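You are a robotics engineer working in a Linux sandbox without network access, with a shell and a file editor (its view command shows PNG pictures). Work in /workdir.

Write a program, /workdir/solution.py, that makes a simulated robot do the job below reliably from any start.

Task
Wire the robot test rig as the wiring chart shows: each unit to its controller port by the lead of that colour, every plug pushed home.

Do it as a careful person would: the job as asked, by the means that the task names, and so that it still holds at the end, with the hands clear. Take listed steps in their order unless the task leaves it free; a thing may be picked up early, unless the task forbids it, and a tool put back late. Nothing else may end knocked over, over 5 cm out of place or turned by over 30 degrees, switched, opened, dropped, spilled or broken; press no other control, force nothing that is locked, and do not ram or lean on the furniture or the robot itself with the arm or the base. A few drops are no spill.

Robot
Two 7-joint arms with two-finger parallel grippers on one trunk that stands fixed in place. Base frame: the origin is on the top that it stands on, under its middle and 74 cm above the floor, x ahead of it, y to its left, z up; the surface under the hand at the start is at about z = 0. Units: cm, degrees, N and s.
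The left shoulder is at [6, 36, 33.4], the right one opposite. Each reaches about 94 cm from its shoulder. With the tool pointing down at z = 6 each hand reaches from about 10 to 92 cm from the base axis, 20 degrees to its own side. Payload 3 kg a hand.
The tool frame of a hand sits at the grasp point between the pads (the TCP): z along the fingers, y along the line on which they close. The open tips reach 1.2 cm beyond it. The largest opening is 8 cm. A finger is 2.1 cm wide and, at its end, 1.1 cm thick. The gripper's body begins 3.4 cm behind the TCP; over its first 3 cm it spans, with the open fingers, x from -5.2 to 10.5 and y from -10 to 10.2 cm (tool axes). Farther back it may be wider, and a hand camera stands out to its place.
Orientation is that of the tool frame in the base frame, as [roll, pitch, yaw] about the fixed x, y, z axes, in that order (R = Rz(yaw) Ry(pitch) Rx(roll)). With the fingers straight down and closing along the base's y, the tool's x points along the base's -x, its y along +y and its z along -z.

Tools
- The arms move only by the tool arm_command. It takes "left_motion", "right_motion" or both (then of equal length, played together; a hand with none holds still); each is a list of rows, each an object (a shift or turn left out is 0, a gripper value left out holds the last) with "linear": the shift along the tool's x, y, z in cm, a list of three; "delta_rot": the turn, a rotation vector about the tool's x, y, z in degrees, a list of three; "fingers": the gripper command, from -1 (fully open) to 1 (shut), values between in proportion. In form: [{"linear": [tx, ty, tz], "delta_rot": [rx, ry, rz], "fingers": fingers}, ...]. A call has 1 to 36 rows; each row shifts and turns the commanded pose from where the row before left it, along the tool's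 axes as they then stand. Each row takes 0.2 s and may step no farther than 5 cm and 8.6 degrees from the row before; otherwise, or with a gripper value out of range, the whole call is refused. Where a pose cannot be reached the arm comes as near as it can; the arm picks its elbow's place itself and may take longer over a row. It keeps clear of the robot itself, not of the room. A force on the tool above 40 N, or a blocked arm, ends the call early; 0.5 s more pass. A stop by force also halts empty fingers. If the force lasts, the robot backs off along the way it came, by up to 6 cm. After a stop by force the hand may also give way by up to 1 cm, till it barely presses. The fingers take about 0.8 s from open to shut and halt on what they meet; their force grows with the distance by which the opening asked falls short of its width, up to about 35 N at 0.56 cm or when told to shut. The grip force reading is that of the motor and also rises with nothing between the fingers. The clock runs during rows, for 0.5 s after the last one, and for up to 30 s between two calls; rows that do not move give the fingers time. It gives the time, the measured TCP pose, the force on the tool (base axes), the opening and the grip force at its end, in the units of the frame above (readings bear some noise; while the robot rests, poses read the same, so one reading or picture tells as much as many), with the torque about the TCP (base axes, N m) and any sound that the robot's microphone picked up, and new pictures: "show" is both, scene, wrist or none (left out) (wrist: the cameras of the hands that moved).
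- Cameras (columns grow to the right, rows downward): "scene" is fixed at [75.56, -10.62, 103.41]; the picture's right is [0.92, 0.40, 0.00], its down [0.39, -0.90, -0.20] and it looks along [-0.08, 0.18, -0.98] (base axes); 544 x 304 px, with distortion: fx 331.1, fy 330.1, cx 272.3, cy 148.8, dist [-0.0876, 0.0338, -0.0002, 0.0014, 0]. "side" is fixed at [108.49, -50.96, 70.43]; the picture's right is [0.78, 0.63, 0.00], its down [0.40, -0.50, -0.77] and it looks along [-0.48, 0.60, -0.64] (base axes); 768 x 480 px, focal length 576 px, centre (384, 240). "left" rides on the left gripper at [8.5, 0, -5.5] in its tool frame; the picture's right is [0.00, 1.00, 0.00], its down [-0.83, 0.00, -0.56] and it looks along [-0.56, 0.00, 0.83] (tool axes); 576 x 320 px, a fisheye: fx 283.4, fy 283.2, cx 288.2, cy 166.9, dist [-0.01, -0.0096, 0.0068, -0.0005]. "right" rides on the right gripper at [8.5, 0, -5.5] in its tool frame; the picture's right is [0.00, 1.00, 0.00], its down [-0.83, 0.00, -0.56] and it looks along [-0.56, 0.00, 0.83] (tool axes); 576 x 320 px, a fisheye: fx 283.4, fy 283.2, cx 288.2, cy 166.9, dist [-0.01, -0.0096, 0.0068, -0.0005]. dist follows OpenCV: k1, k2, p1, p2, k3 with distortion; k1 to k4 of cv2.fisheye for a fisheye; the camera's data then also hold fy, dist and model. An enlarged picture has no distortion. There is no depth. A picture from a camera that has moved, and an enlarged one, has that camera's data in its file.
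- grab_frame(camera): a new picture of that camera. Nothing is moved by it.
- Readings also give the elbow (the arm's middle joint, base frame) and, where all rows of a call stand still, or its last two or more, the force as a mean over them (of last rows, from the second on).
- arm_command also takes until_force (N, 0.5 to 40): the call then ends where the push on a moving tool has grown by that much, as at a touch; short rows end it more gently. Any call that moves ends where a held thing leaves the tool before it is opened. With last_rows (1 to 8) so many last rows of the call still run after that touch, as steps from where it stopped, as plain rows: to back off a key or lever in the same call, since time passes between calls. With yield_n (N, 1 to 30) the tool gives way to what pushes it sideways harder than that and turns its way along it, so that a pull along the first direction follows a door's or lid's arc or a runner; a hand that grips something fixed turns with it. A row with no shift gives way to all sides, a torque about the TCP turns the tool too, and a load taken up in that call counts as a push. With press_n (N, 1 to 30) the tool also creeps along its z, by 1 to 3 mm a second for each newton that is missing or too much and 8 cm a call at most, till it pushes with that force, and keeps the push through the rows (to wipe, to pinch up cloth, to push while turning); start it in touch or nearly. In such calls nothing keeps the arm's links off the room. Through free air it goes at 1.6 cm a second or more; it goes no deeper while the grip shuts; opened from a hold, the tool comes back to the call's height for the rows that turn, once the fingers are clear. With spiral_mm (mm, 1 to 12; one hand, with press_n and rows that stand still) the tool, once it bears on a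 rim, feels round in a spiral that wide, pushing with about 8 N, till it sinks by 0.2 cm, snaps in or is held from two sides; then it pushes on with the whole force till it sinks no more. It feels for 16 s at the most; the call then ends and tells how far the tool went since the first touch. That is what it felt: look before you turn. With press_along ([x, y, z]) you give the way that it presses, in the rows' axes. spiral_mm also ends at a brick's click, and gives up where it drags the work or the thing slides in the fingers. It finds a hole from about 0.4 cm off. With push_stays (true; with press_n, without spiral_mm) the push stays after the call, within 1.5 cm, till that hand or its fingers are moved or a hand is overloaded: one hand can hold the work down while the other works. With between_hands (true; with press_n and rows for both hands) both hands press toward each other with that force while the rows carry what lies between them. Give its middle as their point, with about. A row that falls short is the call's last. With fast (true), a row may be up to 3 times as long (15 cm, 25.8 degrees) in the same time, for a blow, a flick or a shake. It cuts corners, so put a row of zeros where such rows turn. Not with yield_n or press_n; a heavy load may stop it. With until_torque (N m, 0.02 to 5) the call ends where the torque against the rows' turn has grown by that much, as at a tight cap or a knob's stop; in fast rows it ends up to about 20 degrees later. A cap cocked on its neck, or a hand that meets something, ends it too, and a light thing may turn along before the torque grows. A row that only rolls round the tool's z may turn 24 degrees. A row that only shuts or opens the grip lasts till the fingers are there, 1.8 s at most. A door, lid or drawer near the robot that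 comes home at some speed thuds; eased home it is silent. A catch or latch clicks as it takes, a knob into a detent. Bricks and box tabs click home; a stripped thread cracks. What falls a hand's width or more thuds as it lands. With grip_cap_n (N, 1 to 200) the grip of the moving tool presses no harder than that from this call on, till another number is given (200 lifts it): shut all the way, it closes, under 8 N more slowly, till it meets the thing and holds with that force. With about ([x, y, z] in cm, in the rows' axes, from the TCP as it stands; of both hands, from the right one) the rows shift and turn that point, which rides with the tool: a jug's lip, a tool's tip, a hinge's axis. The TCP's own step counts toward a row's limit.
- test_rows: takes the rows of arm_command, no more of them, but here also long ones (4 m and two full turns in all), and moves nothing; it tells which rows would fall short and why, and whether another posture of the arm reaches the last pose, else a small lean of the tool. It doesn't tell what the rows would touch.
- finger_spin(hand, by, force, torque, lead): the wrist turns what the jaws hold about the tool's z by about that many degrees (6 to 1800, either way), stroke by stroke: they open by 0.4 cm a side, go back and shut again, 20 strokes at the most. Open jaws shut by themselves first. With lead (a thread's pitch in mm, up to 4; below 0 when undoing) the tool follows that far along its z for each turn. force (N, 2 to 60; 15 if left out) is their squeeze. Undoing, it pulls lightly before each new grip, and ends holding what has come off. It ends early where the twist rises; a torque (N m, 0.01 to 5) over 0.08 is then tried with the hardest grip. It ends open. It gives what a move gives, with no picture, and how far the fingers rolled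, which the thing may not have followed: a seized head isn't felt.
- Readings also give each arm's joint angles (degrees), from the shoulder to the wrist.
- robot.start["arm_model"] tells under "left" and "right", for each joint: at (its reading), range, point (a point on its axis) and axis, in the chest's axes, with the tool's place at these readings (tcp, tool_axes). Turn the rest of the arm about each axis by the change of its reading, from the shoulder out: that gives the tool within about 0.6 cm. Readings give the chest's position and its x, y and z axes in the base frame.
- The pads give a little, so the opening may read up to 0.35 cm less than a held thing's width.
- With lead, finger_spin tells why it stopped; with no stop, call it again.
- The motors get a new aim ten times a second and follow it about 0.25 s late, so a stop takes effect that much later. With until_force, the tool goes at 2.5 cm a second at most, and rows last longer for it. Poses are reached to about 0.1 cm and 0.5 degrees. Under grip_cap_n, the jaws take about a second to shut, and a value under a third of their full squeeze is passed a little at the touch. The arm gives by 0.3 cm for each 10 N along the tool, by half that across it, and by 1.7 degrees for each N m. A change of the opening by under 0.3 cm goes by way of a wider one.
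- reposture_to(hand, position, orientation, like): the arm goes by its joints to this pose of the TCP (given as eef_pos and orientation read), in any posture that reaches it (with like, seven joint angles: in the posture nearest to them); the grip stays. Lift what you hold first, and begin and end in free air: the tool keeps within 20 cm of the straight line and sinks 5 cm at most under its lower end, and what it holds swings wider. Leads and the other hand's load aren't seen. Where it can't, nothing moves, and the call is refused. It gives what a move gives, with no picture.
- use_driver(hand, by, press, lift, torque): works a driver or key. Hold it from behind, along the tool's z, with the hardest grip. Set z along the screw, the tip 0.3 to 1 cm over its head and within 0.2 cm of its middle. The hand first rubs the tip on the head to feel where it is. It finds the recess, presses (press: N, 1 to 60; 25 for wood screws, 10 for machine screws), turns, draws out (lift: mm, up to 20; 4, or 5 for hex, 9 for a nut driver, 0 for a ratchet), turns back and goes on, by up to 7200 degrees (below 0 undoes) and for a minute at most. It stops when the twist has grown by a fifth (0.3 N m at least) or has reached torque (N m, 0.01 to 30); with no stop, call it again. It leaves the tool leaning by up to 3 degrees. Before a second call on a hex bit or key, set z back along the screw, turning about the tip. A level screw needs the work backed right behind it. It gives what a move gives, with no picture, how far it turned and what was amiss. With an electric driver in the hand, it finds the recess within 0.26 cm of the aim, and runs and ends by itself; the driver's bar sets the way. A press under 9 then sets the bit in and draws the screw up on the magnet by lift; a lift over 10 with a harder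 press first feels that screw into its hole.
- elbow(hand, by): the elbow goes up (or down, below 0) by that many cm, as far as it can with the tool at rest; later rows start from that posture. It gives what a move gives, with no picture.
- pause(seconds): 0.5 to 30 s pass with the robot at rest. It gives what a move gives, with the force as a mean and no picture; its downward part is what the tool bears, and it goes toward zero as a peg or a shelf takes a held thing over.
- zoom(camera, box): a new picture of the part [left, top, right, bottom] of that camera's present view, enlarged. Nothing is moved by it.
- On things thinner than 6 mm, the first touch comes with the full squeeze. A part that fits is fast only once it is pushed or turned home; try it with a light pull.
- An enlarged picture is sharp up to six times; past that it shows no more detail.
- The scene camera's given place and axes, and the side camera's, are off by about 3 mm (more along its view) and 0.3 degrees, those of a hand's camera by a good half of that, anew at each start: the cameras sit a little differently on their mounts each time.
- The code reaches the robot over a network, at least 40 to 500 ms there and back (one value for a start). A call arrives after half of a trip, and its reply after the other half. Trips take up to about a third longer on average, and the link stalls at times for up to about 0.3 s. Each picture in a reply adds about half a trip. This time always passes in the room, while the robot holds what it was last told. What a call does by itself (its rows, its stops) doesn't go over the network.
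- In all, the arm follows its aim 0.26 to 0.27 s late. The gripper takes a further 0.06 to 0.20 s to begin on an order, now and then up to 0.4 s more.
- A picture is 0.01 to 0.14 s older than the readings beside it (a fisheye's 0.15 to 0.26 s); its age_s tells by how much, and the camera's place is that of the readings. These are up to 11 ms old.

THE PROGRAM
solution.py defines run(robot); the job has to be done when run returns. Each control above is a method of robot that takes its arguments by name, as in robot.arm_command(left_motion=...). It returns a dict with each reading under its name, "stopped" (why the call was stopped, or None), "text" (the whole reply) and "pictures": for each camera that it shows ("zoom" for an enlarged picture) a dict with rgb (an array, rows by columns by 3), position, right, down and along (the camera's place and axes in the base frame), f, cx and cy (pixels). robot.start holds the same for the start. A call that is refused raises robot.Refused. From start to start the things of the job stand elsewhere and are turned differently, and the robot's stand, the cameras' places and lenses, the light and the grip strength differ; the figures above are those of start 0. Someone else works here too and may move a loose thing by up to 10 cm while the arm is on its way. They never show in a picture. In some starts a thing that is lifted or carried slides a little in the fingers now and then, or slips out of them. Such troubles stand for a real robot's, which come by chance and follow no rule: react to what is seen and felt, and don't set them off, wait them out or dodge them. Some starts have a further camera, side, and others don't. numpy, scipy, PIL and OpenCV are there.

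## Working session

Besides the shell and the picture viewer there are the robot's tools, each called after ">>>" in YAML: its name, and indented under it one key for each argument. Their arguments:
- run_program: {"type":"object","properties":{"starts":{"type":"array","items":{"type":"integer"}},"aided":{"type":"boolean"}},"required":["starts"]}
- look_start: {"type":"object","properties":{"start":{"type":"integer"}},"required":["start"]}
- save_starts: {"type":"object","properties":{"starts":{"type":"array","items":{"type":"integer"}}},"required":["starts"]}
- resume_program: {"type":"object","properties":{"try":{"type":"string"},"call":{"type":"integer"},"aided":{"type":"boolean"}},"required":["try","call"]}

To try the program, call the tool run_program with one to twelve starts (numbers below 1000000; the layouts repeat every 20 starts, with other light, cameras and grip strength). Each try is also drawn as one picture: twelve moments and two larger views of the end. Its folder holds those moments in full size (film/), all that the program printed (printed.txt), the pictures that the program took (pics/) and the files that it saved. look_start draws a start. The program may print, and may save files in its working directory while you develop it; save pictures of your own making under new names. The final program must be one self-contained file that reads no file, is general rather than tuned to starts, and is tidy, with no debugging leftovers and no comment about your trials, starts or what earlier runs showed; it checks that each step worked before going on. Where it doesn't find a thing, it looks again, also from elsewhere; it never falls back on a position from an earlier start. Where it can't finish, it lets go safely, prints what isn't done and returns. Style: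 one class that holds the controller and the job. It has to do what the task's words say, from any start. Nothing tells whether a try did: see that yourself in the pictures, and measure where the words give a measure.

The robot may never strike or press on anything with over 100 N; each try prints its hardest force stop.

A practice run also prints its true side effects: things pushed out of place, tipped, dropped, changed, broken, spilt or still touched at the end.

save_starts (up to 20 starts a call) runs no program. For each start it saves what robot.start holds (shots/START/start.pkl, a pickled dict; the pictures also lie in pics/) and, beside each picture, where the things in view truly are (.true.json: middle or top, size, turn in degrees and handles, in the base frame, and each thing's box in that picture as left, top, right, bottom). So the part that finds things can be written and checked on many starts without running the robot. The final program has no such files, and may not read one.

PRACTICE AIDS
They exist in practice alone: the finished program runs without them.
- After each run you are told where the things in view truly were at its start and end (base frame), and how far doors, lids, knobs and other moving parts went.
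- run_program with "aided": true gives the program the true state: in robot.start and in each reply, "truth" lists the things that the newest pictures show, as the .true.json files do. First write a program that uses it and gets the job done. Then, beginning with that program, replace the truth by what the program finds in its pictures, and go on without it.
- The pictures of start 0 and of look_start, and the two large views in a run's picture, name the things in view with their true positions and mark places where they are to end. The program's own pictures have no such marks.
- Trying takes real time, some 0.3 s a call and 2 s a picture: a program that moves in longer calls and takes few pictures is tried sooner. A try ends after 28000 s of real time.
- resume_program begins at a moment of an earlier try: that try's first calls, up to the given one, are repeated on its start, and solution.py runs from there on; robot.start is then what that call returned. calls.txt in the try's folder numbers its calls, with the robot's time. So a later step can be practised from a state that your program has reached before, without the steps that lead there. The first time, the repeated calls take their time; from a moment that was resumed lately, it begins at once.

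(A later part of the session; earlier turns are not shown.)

View /workdir/tmp/m_scene_0.jpg

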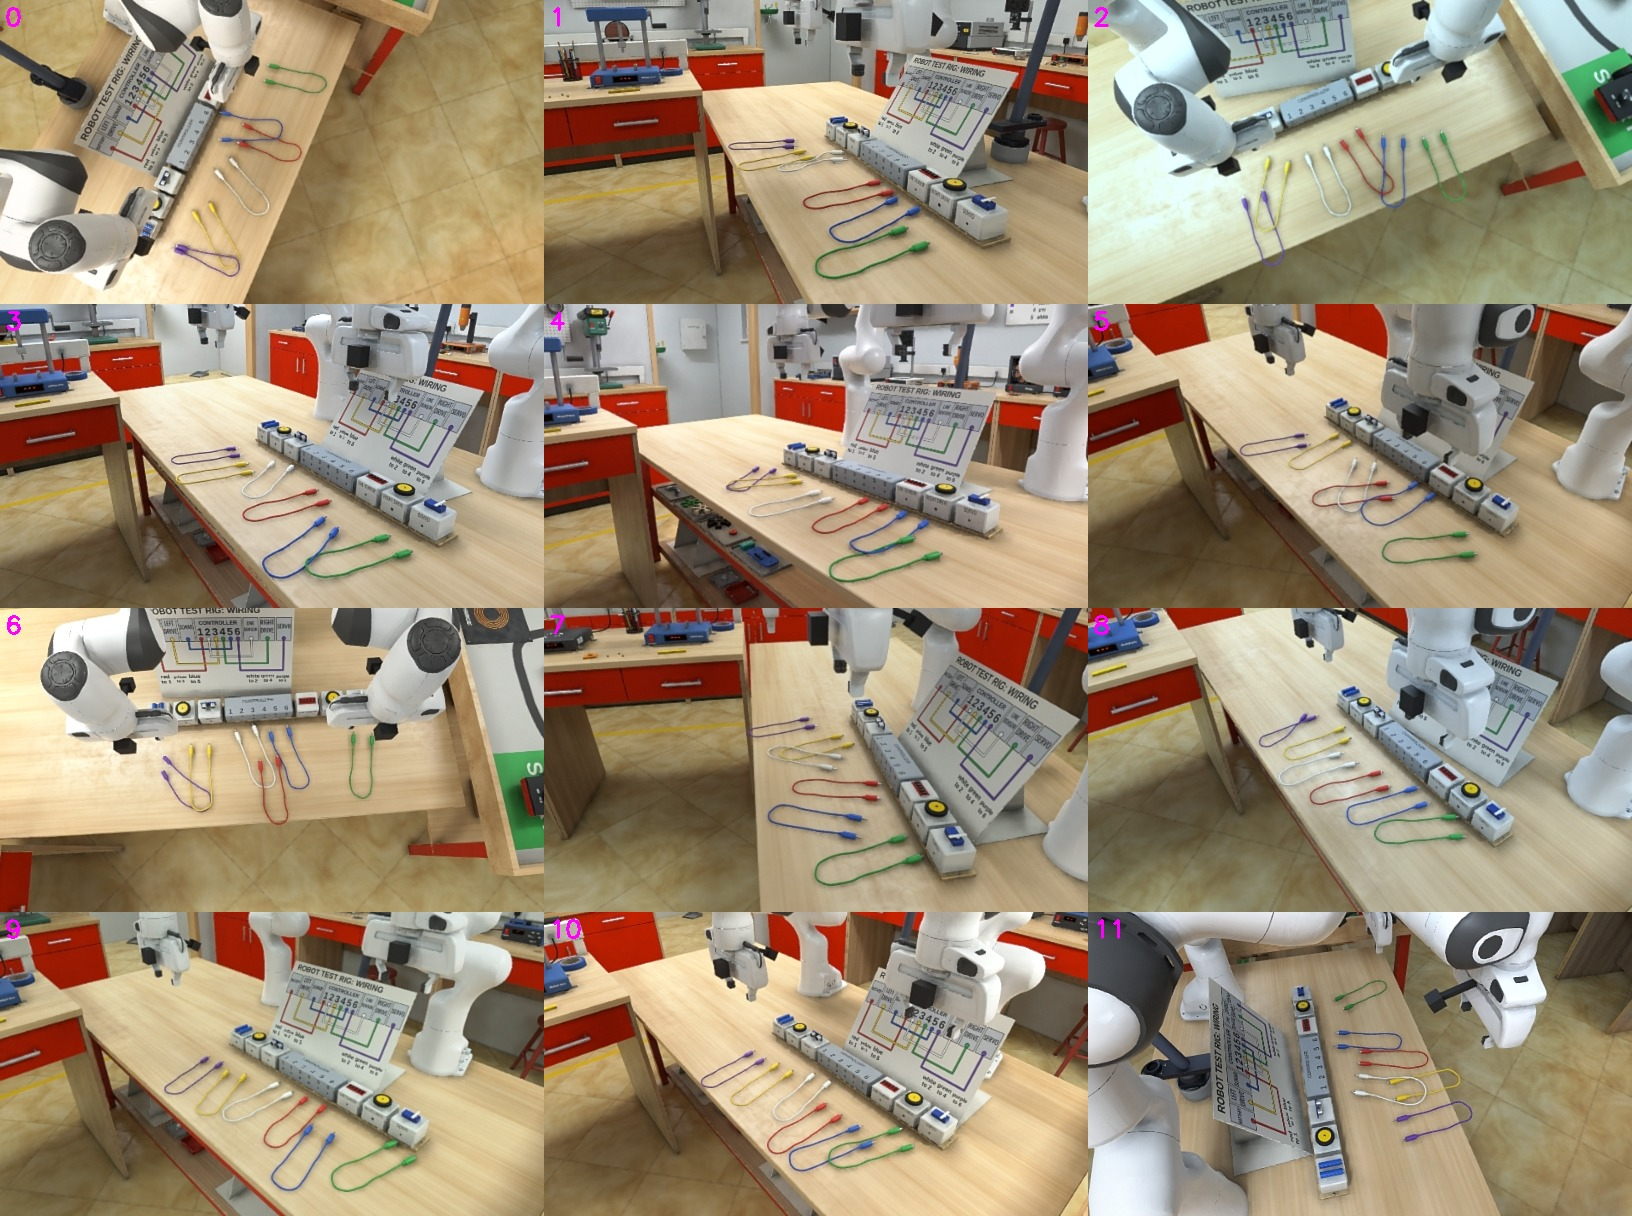

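View /workdir/tmp/m_side_0.jpg

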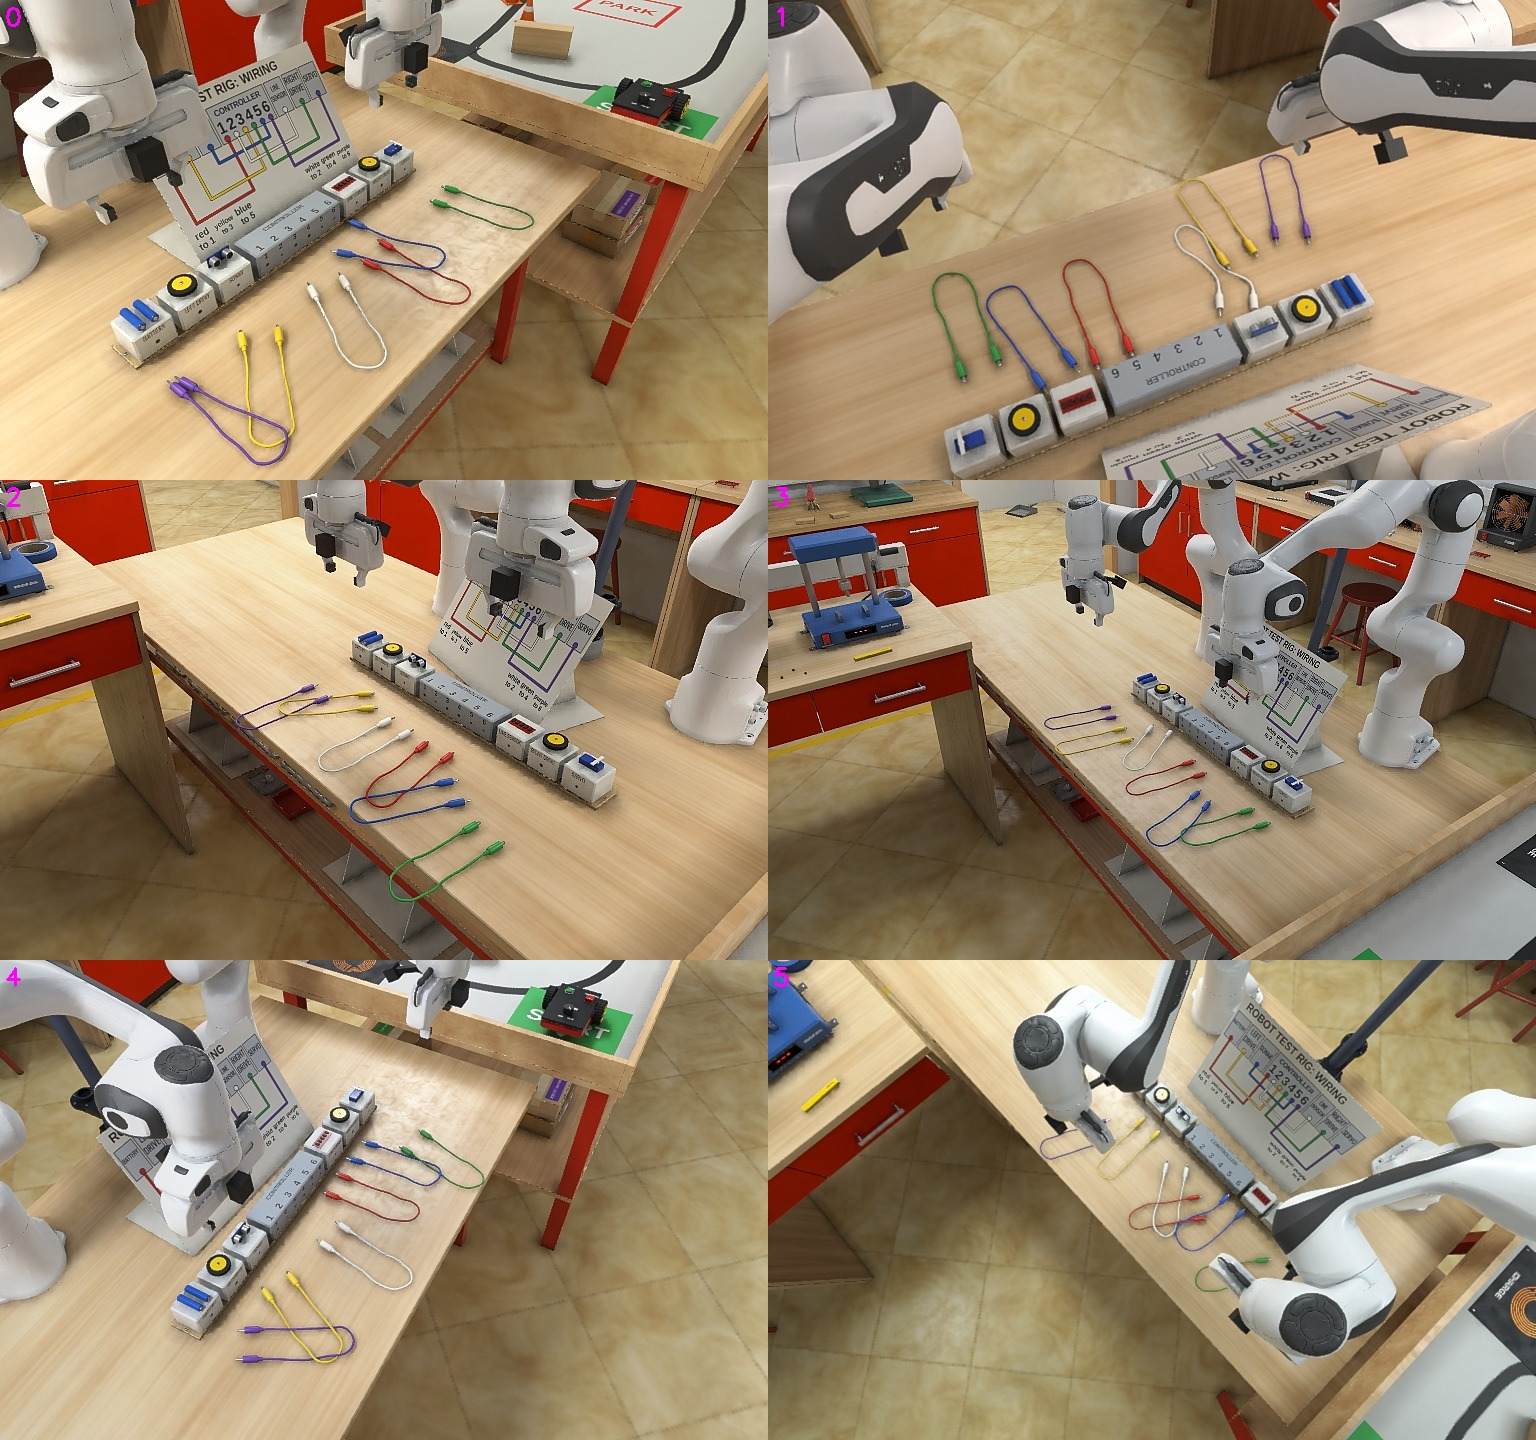

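View /workdir/tmp/m_side_2.jpg

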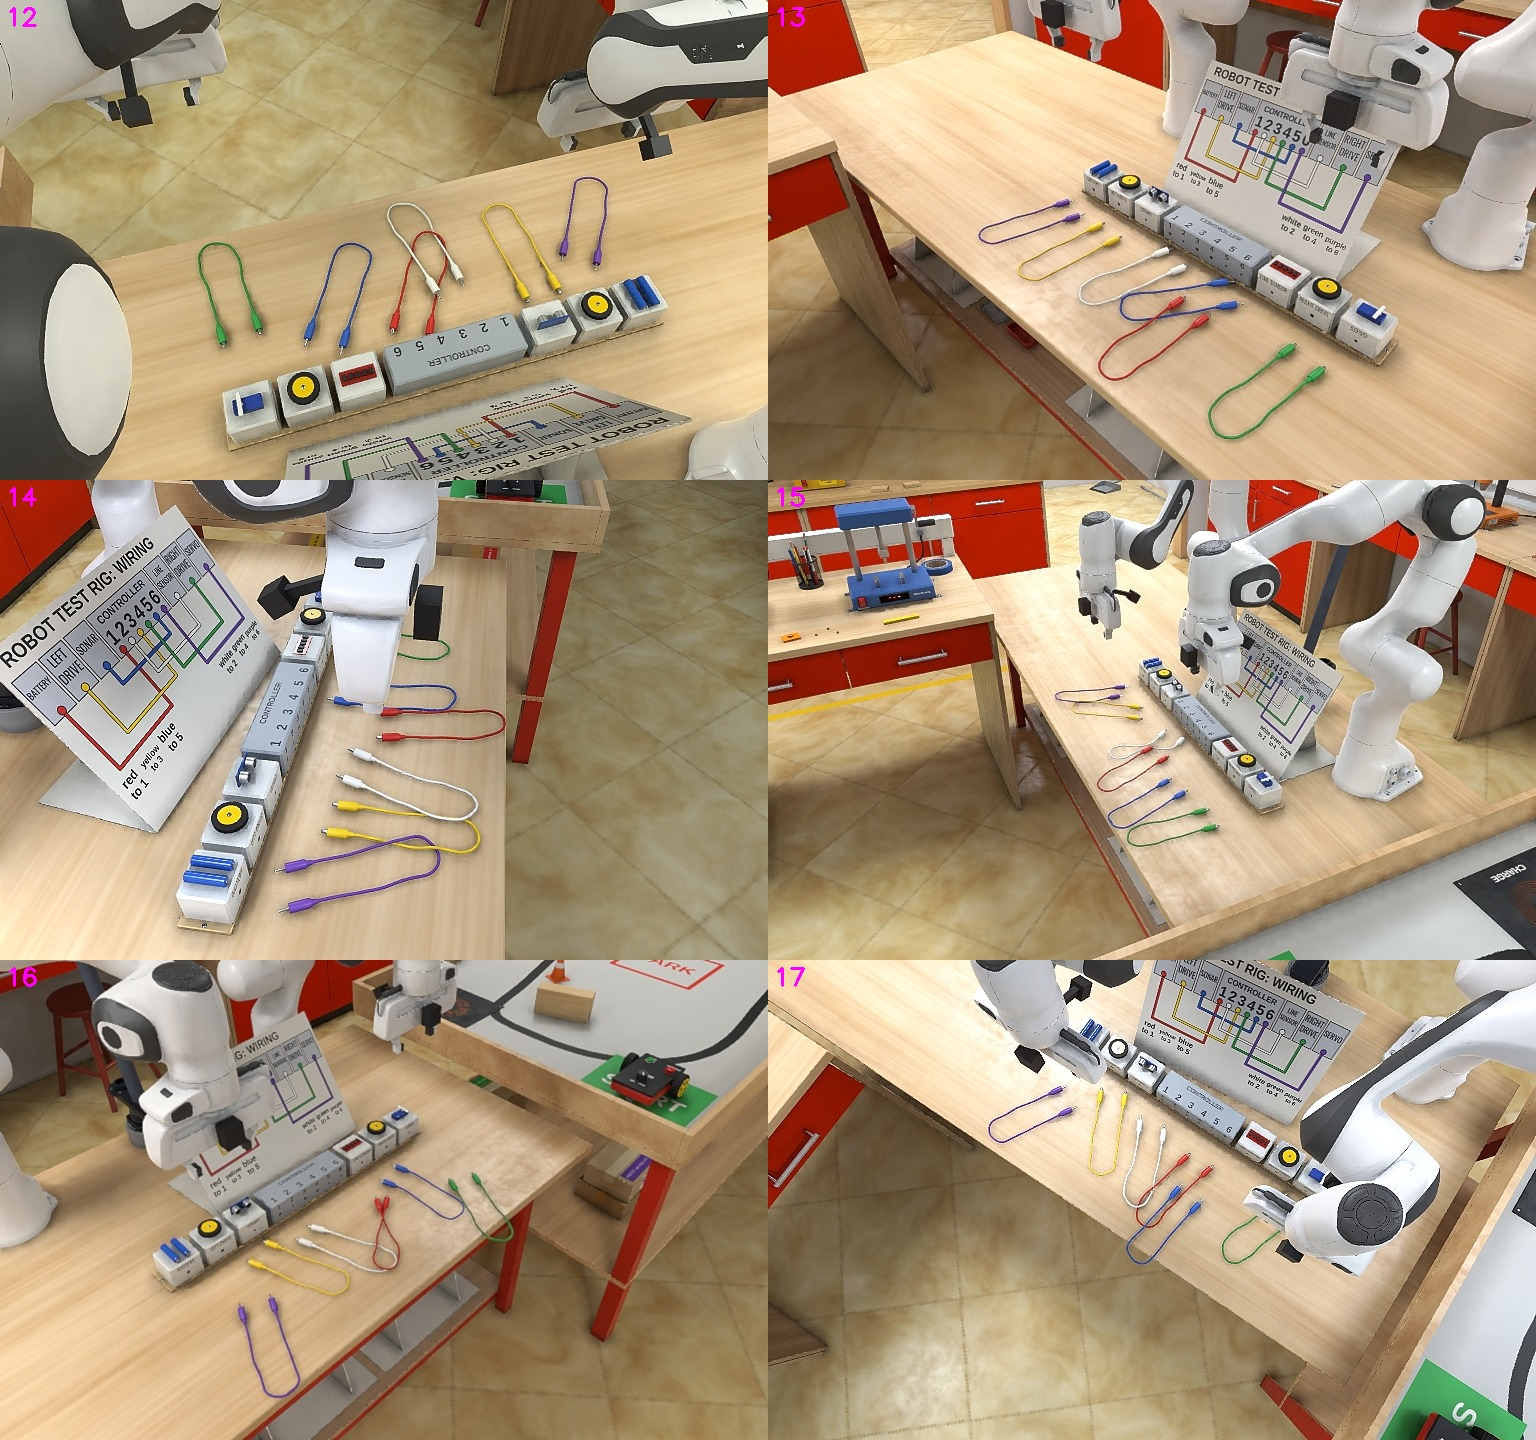

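View /workdir/tmp/m_scene_1.jpg

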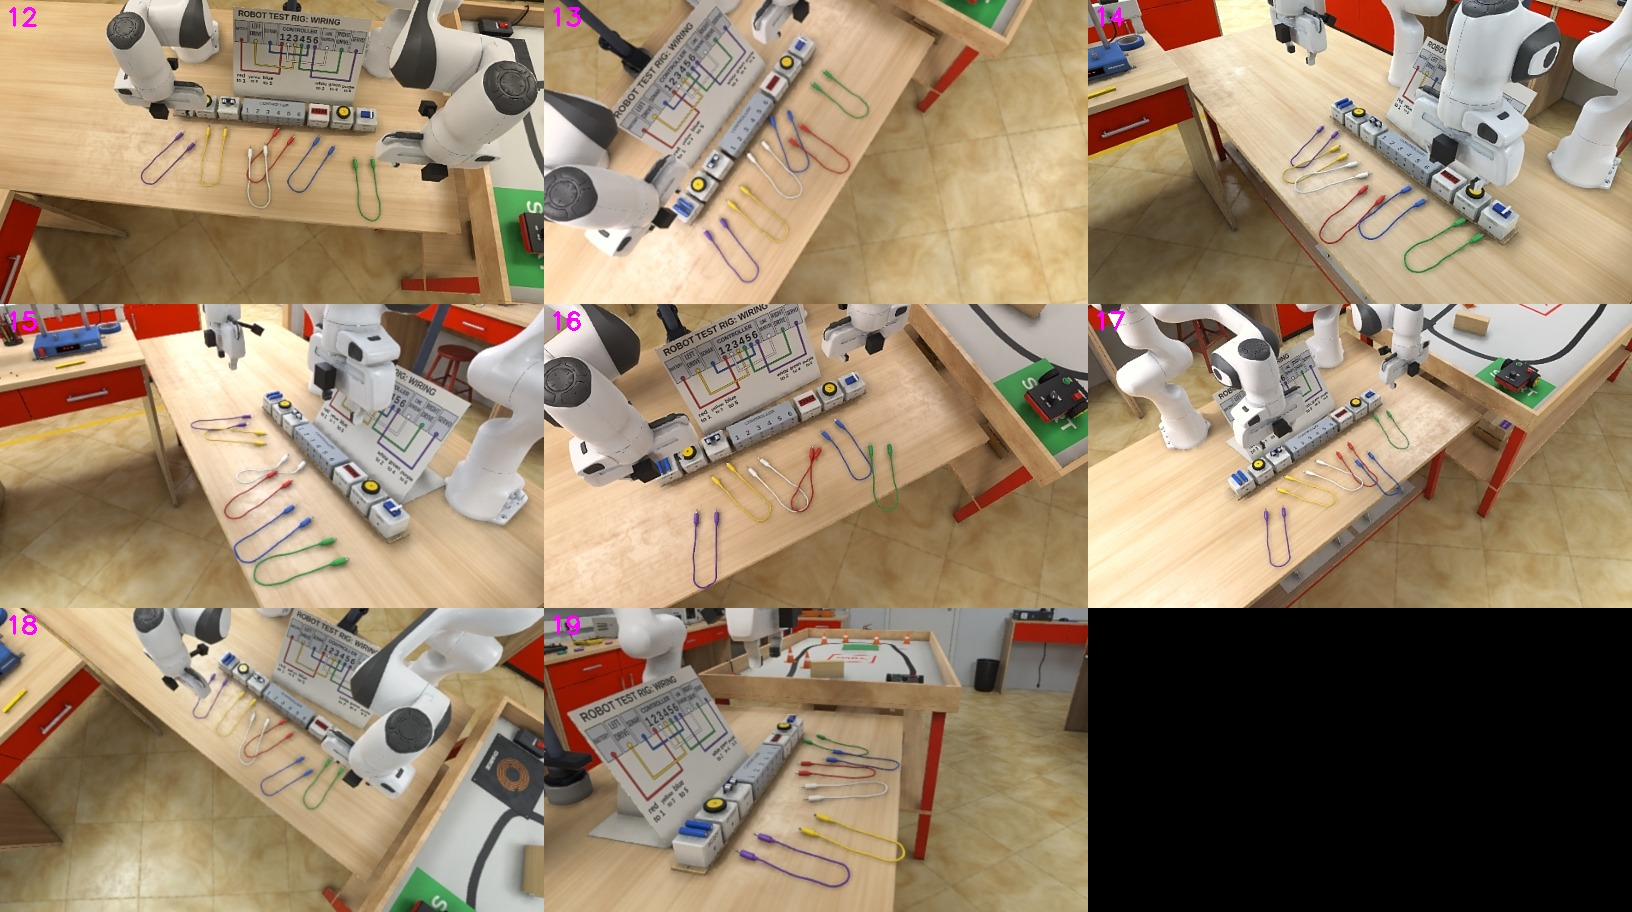

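```bash
cd /workdir; python3 - <<'E'
import json,glob
for s in range(20):
    th={}
    for f in glob.glob(f'shots/{s}/pics/*.true.json'):
        for t in json.load(open(f))['things']:
            th[(t['name'],tuple(t['centre']))]=t
    print(s,'; '.join(f"{k[0].split()[0][:2]} {k[1][0]},{k[1][1]},{k[1][2]} {t['yaw']:.0f}" for k,t in sorted(th.items()) if 'plug' in k[0]))
    o=[t for k,t in th.items() if 'plug' not in k[0] and 'lead' not in k[0]]
    if o: print(o)
print(set((t['name'],tuple(t['size'])) for s in range(20) for f in glob.glob(f'shots/{s}/pics/*.true.json') for t in json.load(open(f))['things'] if 'size' in t))
E
```

```text
0 bl 48.6,13.8,0.6 97; bl 52.5,5.8,0.6 114; gr 56.4,35.3,0.7 101; gr 57.5,29.6,0.7 101; re 57.1,12.6,0.7 87; re 58.3,6.7,0.7 94; wh 55.1,-4.9,0.7 65; wh 57.6,0.4,0.7 65; ye 54.2,-19.5,0.7 58; ye 57.8,-15.2,0.7 53
1 bl 44.6,16.6,0.7 106; bl 46.2,11.0,0.7 106; gr 51.2,27.7,0.7 95; gr 51.7,21.9,0.7 95; re 45.1,1.6,0.7 90; re 45.1,7.4,0.7 90; wh 44.0,-20.8,0.7 67; wh 46.3,-15.5,0.7 67; ye 53.7,-19.7,0.7 94; ye 54.2,-25.5,0.7 94
2 bl 60.7,15.4,0.7 69; bl 63.1,20.7,0.7 65; gr 66.0,26.4,0.7 86; gr 66.3,32.1,0.7 86; re 55.7,10.2,0.6 98; re 57.0,4.6,0.6 101; wh 56.7,-0.7,0.7 91; wh 56.8,-6.5,0.7 91; ye 53.4,-17.7,0.7 57; ye 56.6,-12.8,0.6 57
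3 bl 59.7,22.4,0.7 106; bl 60.1,27.2,0.7 117; gr 53.6,34.0,0.6 76; gr 54.0,39.7,0.7 77; re 53.3,11.0,0.7 81; re 54.2,16.8,0.7 81; wh 49.5,-2.9,0.7 121; wh 52.5,-7.9,0.7 121; ye 59.7,-12.4,0.7 76; ye 61.1,-6.8,0.7 76
4 bl 50.0,18.9,0.6 99; bl 50.5,24.9,0.7 97; gr 58.9,26.8,0.7 76; gr 60.5,33.6,0.7 73; re 50.2,13.5,0.7 93; re 50.4,7.7,0.7 93; wh 55.8,-4.2,0.7 80; wh 56.8,1.5,0.7 80; ye 51.9,-19.4,0.6 64; ye 54.2,-14.1,0.7 65
5 bl 43.7,11.8,0.7 91; bl 43.8,6.0,0.7 91; gr 48.2,24.8,0.7 54; gr 51.6,29.5,0.7 54; re 49.7,0.0,0.7 58; re 52.9,5.1,0.7 54; wh 46.4,-6.7,0.6 125; wh 49.6,-11.5,0.6 125; ye 45.4,-20.2,0.7 93; ye 45.7,-26.0,0.7 93
6 bl 50.4,6.0,0.7 100; bl 51.3,0.3,0.7 100; gr 54.2,25.9,0.7 80; gr 55.2,31.6,0.7 80; re 59.8,1.8,0.7 95; re 60.8,-3.7,0.7 93; wh 48.9,-4.6,0.7 107; wh 50.6,-10.2,0.7 108; ye 54.4,-24.8,0.7 88; ye 54.8,-19.1,0.7 89
7 bl 46.9,18.0,0.7 64; bl 49.4,23.2,0.7 64; gr 39.2,31.4,0.7 100; gr 40.2,25.7,0.7 100; re 40.0,6.2,0.7 73; re 41.7,11.8,0.7 73; wh 45.7,-7.3,0.7 63; wh 49.0,-2.4,0.7 61; ye 41.5,-13.0,0.7 106; ye 43.5,-18.6,0.7 101
8 bl 45.1,7.6,0.7 77; bl 46.5,13.3,0.7 77; gr 43.4,20.1,0.7 61; gr 46.3,25.1,0.7 61; re 49.6,-2.3,0.7 74; re 51.2,3.3,0.7 74; wh 53.3,-9.1,0.7 74; wh 54.6,-14.9,0.7 75; ye 47.5,-24.7,0.7 90; ye 49.1,-19.1,0.7 90
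9 bl 56.7,35.8,0.7 106; bl 58.3,30.2,0.7 106; gr 48.2,46.8,0.7 75; gr 49.7,52.4,0.7 75; re 50.0,27.1,0.7 98; re 50.9,21.3,0.7 98; wh 51.6,10.9,0.7 85; wh 52.1,16.7,0.7 85; ye 55.8,1.8,0.7 116; ye 58.3,-3.5,0.7 116
10 bl 51.8,33.4,0.7 75; bl 53.3,39.0,0.7 75; gr 45.0,40.4,0.7 69; gr 47.0,45.9,0.7 69; re 53.0,22.1,0.7 89; re 53.1,27.9,0.7 89; wh 45.4,16.1,0.7 103; wh 46.8,10.4,0.7 103; ye 51.0,5.1,0.7 100; ye 52.0,-0.6,0.7 100
11 bl 42.2,5.8,0.7 78; bl 43.6,11.4,0.7 76; gr 45.4,28.1,0.7 115; gr 47.9,22.8,0.7 115; re 47.7,-2.2,0.7 74; re 49.1,2.3,0.7 81; wh 44.1,-11.9,0.7 68; wh 46.2,-6.5,0.7 68; ye 54.5,-10.1,0.7 93; ye 54.7,-15.9,0.7 93
12 bl 41.0,12.2,0.7 60; bl 43.9,17.2,0.7 60; gr 47.3,30.7,0.7 96; gr 48.0,24.9,0.7 96; re 39.3,-1.6,0.7 62; re 41.8,3.5,0.7 60; wh 46.0,-4.5,1.1 99; wh 47.4,-9.4,0.7 95; ye 41.1,-24.4,0.7 91; ye 41.1,-18.6,0.7 91
13 bl 48.2,7.9,0.7 54; bl 51.6,12.6,0.7 54; gr 53.4,25.2,0.7 82; gr 54.2,30.9,0.7 82; re 57.5,5.5,0.7 87; re 57.8,11.3,0.7 86; wh 49.2,-5.5,0.7 75; wh 50.7,0.1,0.7 75; ye 52.7,-20.6,0.7 83; ye 53.4,-14.9,0.7 83
14 bl 50.7,9.6,0.7 84; bl 51.2,15.4,0.7 85; gr 48.6,26.1,0.7 82; gr 49.5,31.8,0.7 82; re 58.9,8.0,0.7 101; re 60.0,2.3,0.7 101; wh 55.5,-7.5,0.6 71; wh 56.2,-2.0,0.6 70; ye 55.4,-16.9,0.7 91; ye 56.0,-12.1,0.6 91
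15 bl 49.6,23.0,0.7 105; bl 51.1,17.4,0.7 105; gr 48.1,30.3,0.7 83; gr 48.8,36.1,0.7 83; re 47.5,9.0,0.7 109; re 49.4,3.5,0.7 109; wh 39.7,3.6,0.7 122; wh 42.8,-1.3,0.7 123; ye 43.8,-16.8,0.6 54; ye 46.2,-11.6,0.7 53
16 bl 51.9,33.4,0.7 105; bl 53.4,27.8,0.7 105; gr 64.1,37.5,0.7 66; gr 66.5,42.8,0.7 66; re 56.9,21.4,0.8 -117; re 57.5,23.1,0.6 -144; wh 52.9,7.5,0.7 115; wh 54.1,3.1,0.7 109; ye 49.9,-2.0,0.7 109; ye 51.8,-7.4,0.7 109
17 bl 62.0,3.0,0.7 83; bl 62.6,8.8,0.7 81; gr 50.3,24.0,0.7 71; gr 52.2,29.4,0.7 71; re 54.2,6.4,0.7 76; re 54.9,0.3,0.7 77; wh 52.4,-7.0,0.7 115; wh 53.6,-12.9,0.7 117; ye 50.5,-19.4,0.7 115; ye 53.0,-24.6,0.7 115
18 bl 56.6,18.5,0.7 69; bl 58.7,23.9,0.7 69; gr 51.0,33.0,0.7 92; gr 51.3,27.2,0.7 92; re 49.1,3.9,0.7 69; re 51.7,9.3,0.6 74; wh 52.8,-1.0,0.7 107; wh 54.5,-6.6,0.7 109; ye 49.6,-10.6,0.7 93; ye 49.9,-16.4,0.7 93
19 bl 58.5,32.2,0.7 86; bl 59.2,37.9,0.7 83; gr 49.1,43.8,0.7 57; gr 52.2,48.7,0.7 57; re 52.3,28.2,0.7 98; re 53.2,22.5,0.7 98; wh 56.4,16.0,0.7 112; wh 58.5,10.6,0.7 112; ye 60.5,-2.1,0.7 72; ye 62.3,3.4,0.7 72
{('green plug', (1.3, 1.3, 4.6)), ('yellow plug', (1.3, 1.3, 4.6)), ('red plug', (1.3, 1.3, 4.6)), ('white plug', (1.3, 1.3, 5.0)), ('blue plug', (1.3, 1.3, 5.0))}
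```

```bash
cd /workdir; cat > tmp/base.py <<'E'
import numpy as np, cv2, pickle, time
from scipy.spatial.transform import Rotation as Rot
def ori(yaw, tilt=0.0):
    """yaw 0: camera on the robot's side. tilt>0: fingers lean toward tool +x (the camera side)"""
    R0=np.diag([-1.,1,-1])
    return Rot.from_euler('z',yaw,degrees=True).as_matrix()@R0@Rot.from_euler('y',tilt,degrees=True).as_matrix()
class B:
    def __init__(s,robot):
        s.r=robot; s.last=robot.start
    def pose(s,h):
        return np.array(s.last[h+'_eef_pos'],float), Rot.from_euler('xyz',s.last[h+'_orientation'],degrees=True).as_matrix()
    def rows(s,h,way,step=4.5,turn=8.0):
        p,R=s.pose(h); rows=[]
        for q,Q in way:
            q=np.array(q,float)
            rv=Rot.from_matrix(R.T@Q).as_rotvec()
            n=max(1,int(np.ceil(max(np.linalg.norm(q-p)/step,np.degrees(np.linalg.norm(rv))/turn))))
            d=(q-p)/n; dR=Rot.from_rotvec(rv/n).as_matrix()
            for i in range(n):
                rows.append({'linear':(R.T@d).tolist(),'delta_rot':np.degrees(rv/n).tolist()}); R=R@dR
            p=q
        return rows
    def go(s,h,way,step=4.5,fingers=None,**kw):
        rows=s.rows(h,way,step)
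        if fingers is not None: rows[0]['fingers']=fingers
        for i in range(0,len(rows),36):
            s.last=s.r.arm_command(**{h+'_motion':rows[i:i+36]},**kw)
            if s.last['stopped']: print('STOP',s.last['stopped']); break
        l=s.last
        print(h,'t',l['time_s'],l[h+'_eef_pos'],l[h+'_orientation'],l[h+'_joint angles'],'F',l[h+'_force'],'w',l[h+'_width'])
        return l
E
cp tmp/base.py solution.py; cat >> solution.py <<'E'
def run(robot):
    b=B(robot)
    r=robot.zoom(camera='side',box=[100,240,260,380]); print(r['text']); print({k:v for k,v in r['pictures']['zoom'].items() if k!='rgb'}, r['pictures']['zoom']['rgb'].shape)
    robot.zoom(camera='side',box=[220,170,380,290])
    robot.zoom(camera='side',box=[0,60,260,240])
    robot.zoom(camera='side',box=[330,0,460,120])
    robot.zoom(camera='side',box=[150,310,300,410])
    b.go('left',[([55,35,32],ori(0))])
    for y in (-90,90):
        rows=b.rows('right',[([60,-10,25],ori(y)),([60,-10,25],ori(2*y))])
        print(y,robot.test_rows(right_motion=rows)['text'])
        rows=b.rows('left',[([60,20,25],ori(y)),([60,20,25],ori(2*y))])
        print(y,robot.test_rows(left_motion=rows)['text'])
    r=b.go('right',[([60,-10,25],ori(90)),([60,-5,20],ori(180))],show='both')
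    print(r['text'])
    r=b.go('right',[([56,0,8],ori(180))],show='both')
    r=robot.zoom(camera='right',box=[188,60,388,200]); print({k:v for k,v in r['pictures']['zoom'].items() if k!='rgb'}, r['pictures']['zoom']['rgb'].shape)
    r=b.go('right',[([52,-20,8],ori(180))],show='both')
    r=robot.zoom(camera='right',box=[188,60,388,200])
    r=b.go('right',[([52,-20,20],ori(180,10))],show='both')
E
```

```text
(no output)
```

>>> run_program:
  starts: [0]

```text
start 0: the program ran to its end; ended at 17 s after 16 calls; force stops 0; side effects: none; picture: runs/002_start0/film.png
truly, at the start (base frame, cm): red lead middle [68.6, 10.0, 0.3]; red plug middle [58.3, 6.7, 0.7], turned 94.0 degrees; red plug middle [57.1, 12.6, 0.7], turned 87.0 degrees; yellow lead middle [64.8, -23.8, 0.3]; yellow plug middle [54.2, -19.5, 0.7], turned 58.0 degrees; yellow plug middle [57.8, -15.2, 0.7], turned 53.0 degrees; blue lead middle [61.0, 13.4, 0.4]; blue plug middle [52.5, 5.8, 0.6], turned 114.0 degrees; blue plug middle [48.6, 13.8, 0.6], turned 97.0 degrees; white lead middle [66.4, -7.0, 0.3]; white plug middle [55.1, -4.9, 0.7], turned 65.0 degrees; white plug middle [57.6, 0.4, 0.7], turned 65.0 degrees; green lead middle [67.6, 34.4, 0.3]; green plug middle [57.5, 29.6, 0.7], turned 101.0 degrees; green plug middle [56.4, 35.3, 0.7], turned 101.0 degrees; purple lead middle [65.1, -29.5, 0.4]
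truly, at the end (base frame, cm): red lead middle [68.6, 10.0, 0.3]; red plug middle [58.3, 6.7, 0.7], turned 94.0 degrees; red plug middle [57.1, 12.6, 0.7], turned 87.0 degrees; yellow lead middle [64.8, -23.8, 0.3]; yellow plug middle [54.2, -19.5, 0.7], turned 58.0 degrees; yellow plug middle [57.8, -15.2, 0.7], turned 53.0 degrees; blue lead middle [61.0, 13.4, 0.4]; blue plug middle [52.5, 5.8, 0.6], turned 114.0 degrees; blue plug middle [48.6, 13.8, 0.6], turned 97.0 degrees; white lead middle [66.4, -7.0, 0.3]; white plug middle [55.1, -4.9, 0.7], turned 65.0 degrees; white plug middle [57.6, 0.4, 0.7], turned 65.0 degrees; green lead middle [67.6, 34.4, 0.3]; green plug middle [57.5, 29.6, 0.7], turned 101.0 degrees; green plug middle [56.4, 35.3, 0.7], turned 101.0 degrees; purple lead middle [65.1, -29.5, 0.4]
3.43 times; it has an f, cx and cy of its own
{'position': array([108.49, -50.96,  70.43]), 'right': array([0.7784, 0.6278, 0.    ]), 'down': array([ 0.4011, -0.4973, -0.7693]), 'along': array([-0.483 ,  0.5988, -0.6389]), 'f': 1976.1, 'cx': 1083.4, 'cy': 0.0, 'age_s': 0.09} (480, 768, 3)
left t 3.5 [54.93, 34.93, 32.05] [-179.8, 0.0, 179.9] [-18.9, -9.7, 19.5, 130.8, 4.0, 58.4, -1.9] F [-0.1, -1.3, 0.1] w 7.96
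-90 right hand would fall short: row 19, 20, 21, 22, 23, 24 (row 19: joint 7 at its end (1 is at the shoulder); short by 0.0 cm and 7.0 degrees; another posture of the arm reaches the last pose)
-90 every row is in reach
90 every row is in reach
90 left hand would fall short: row 21, 22, 23, 24 (row 21: joint 2, 7 at its end (1 is at the shoulder); short by 0.1 cm and 7.0 degrees; another posture of the arm reaches the last pose)
right t 10.2 [59.98, -5.04, 19.97] [179.8, 0.2, 0.1] [7.1, 23.3, 24.5, 109.6, -12.6, 49.9, -142.1] F [-0.4, 0.1, -0.6] w 8.01
time_s: 10.2
left_eef_pos: [54.94, 34.9, 32.06]
left_orientation: [180.0, 0.0, -180.0]
left_force: [0.4, 0.4, 0.9]
left_wrist_torque: [0.03, 0.02, -0.01]
left_width: 7.96
left_finger_force: 0.2
left_joint angles: [-18.9, -9.7, 19.5, 130.8, 3.8, 58.4, -1.6]
left_elbow: [9.25, 33.88, 65.78]
right_eef_pos: [59.98, -5.04, 19.97]
right_orientation: [179.8, 0.2, 0.1]
right_force: [-0.4, 0.1, -0.6]
right_wrist_torque: [0.0, 0.0, -0.01]
right_width: 8.01
right_finger_force: 0.1
right_joint angles: [7.1, 23.3, 24.5, 109.6, -12.6, 49.9, -142.1]
right_elbow: [24.34, -30.26, 59.49]
right joints allow a turn about the tool's z of: [300.0, -90.0]
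chest position: [0.0, 0.01, 33.41]
chest axes: [[1.0, 0.0, 0.0], [0.0, 1.0, 0.0], [0.0, 0.0, 1.0]]
right t 12.0 [56.13, 0.01, 7.88] [-180.0, -0.3, 0.0] [15.0, 35.4, 21.1, 111.5, -20.8, 36.5, -130.6] F [0.6, -0.4, 0.1] w 8.01
{'position': array([64.6 , -0.1 , 13.31]), 'right': array([ 4.e-04, -1.e+00, -8.e-04]), 'down': array([-8.305e-01, -8.000e-04,  5.570e-01]), 'along': array([-5.570e-01,  5.000e-04, -8.305e-01]), 'f': 739.4, 'cx': 288.3, 'cy': 396.6, 'age_s': 0.221} (576, 576, 3)
right t 14.5 [51.84, -20.09, 7.93] [-179.7, -0.3, 0.1] [-4.0, 19.1, 20.7, 139.7, -16.7, 22.9, -149.0] F [-0.5, 0.6, -0.4] w 8.01
right t 16.4 [52.05, -19.85, 20.16] [180.0, -9.8, -0.2] [-6.6, -1.7, 26.3, 145.1, -5.6, 27.4, -155.2] F [-0.2, -0.3, 0.4] w 8.01
```

```bash
cd /workdir; ls runs/002_start0 runs/002_start0/pics; cat runs/002_start0/calls.txt | cut -c1-200; cat > tmp/mo.py <<'E'
import sys,cv2,numpy as np
def mont(files,out,cols=2,scale=1.0):
    ims=[]
    for f in files:
        im=cv2.imread(f)
        if scale!=1: im=cv2.resize(im,None,fx=scale,fy=scale,interpolation=cv2.INTER_CUBIC if scale>1 else cv2.INTER_AREA)
        cv2.putText(im,f.split('/')[-1][:-4],(5,15),0,0.5,(255,0,255),1)
        ims.append(im)
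    H=max(i.shape[0] for i in ims);W=max(i.shape[1] for i in ims)
    rows=(len(ims)+cols-1)//cols
    M=np.zeros((rows*H,cols*W,3),np.uint8)
    for j,i in enumerate(ims): M[(j//cols)*H:(j//cols)*H+i.shape[0],(j%cols)*W:(j%cols)*W+i.shape[1]]=i
    cv2.imwrite(out,M,[1,93])
if __name__=='__main__':
    mont(sys.argv[3:],'tmp/m.jpg',int(sys.argv[1]),float(sys.argv[2]))
E
python3 tmp/mo.py 2 1 $(ls runs/002_start0/pics/*zoom*.png | head -5)
```

```text
runs/002_start0:
calls.txt
film
film.png
pics
printed.txt
solution.py

runs/002_start0/pics:
000_left.json
000_left.png
000_right.json
000_right.png
000_scene.json
000_scene.png
000_side.json
000_side.png
001_zoom.json
001_zoom.png
002_zoom.json
002_zoom.png
003_zoom.json
003_zoom.png
004_zoom.json
004_zoom.png
005_zoom.json
005_zoom.png
011_right.json
011_right.png
011_scene.json
011_scene.png
012_right.json
012_right.png
012_scene.json
012_scene.png
013_zoom.json
013_zoom.png
014_right.json
014_right.png
014_scene.json
014_scene.png
015_zoom.json
015_zoom.png
016_right.json
016_right.png
016_scene.json
016_scene.png
1 0.2 s zoom
2 0.5 s zoom
3 0.9 s zoom
4 1.3 s zoom
5 1.8 s zoom
6 3.5 s arm_command
7 3.7 s test_rows
8 3.9 s test_rows
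9 4.2 s test_rows
10 4.5 s test_rows
11 10.2 s arm_command
12 12.0 s arm_command
13 12.5 s zoom
14 14.5 s arm_command
15 14.9 s zoom
16 16.4 s arm_command
```

View /workdir/tmp/m.jpg

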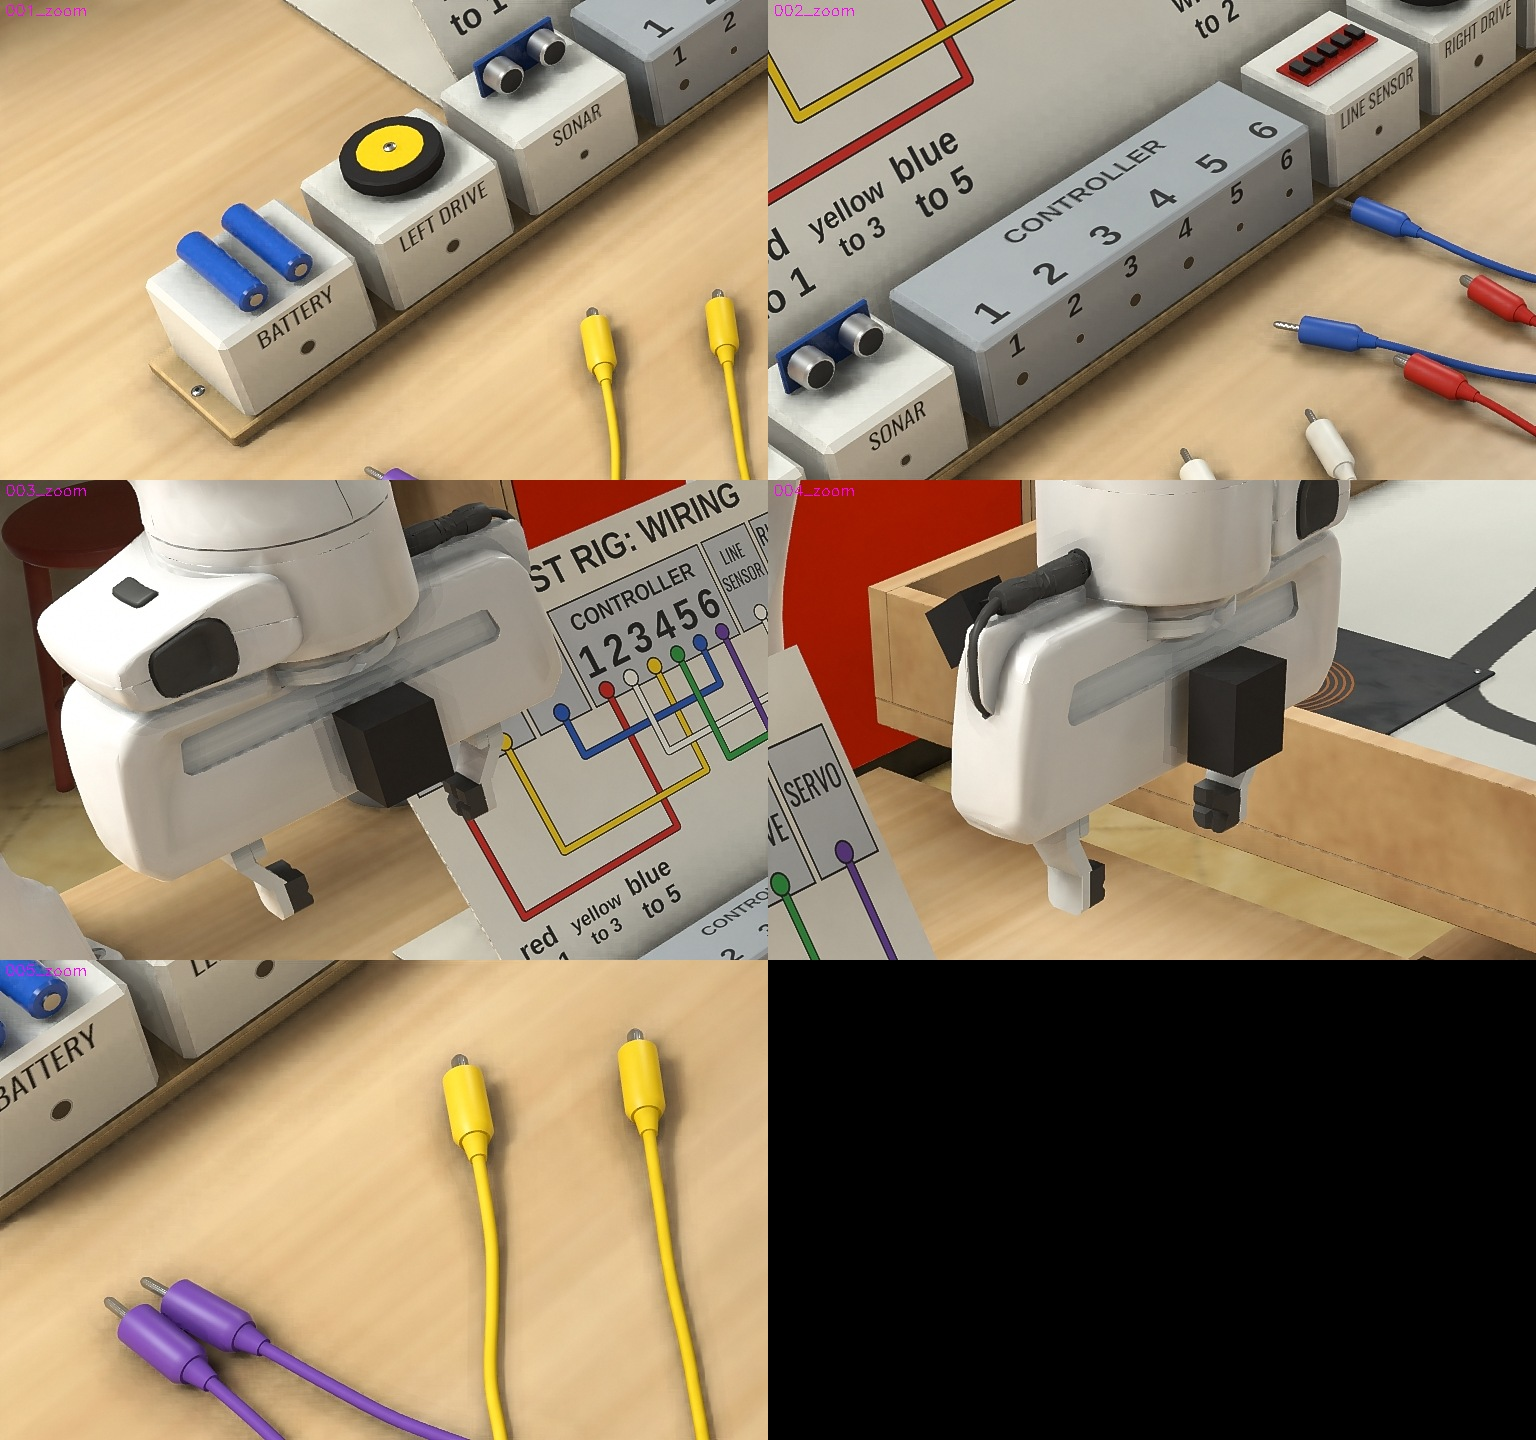

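```bash
cd /workdir; P=runs/002_start0/pics; python3 tmp/mo.py 2 1.3 $P/011_right.png $P/012_right.png $P/014_right.png $P/016_right.png $P/013_zoom.png $P/015_zoom.png
```

```text
(no output)
```

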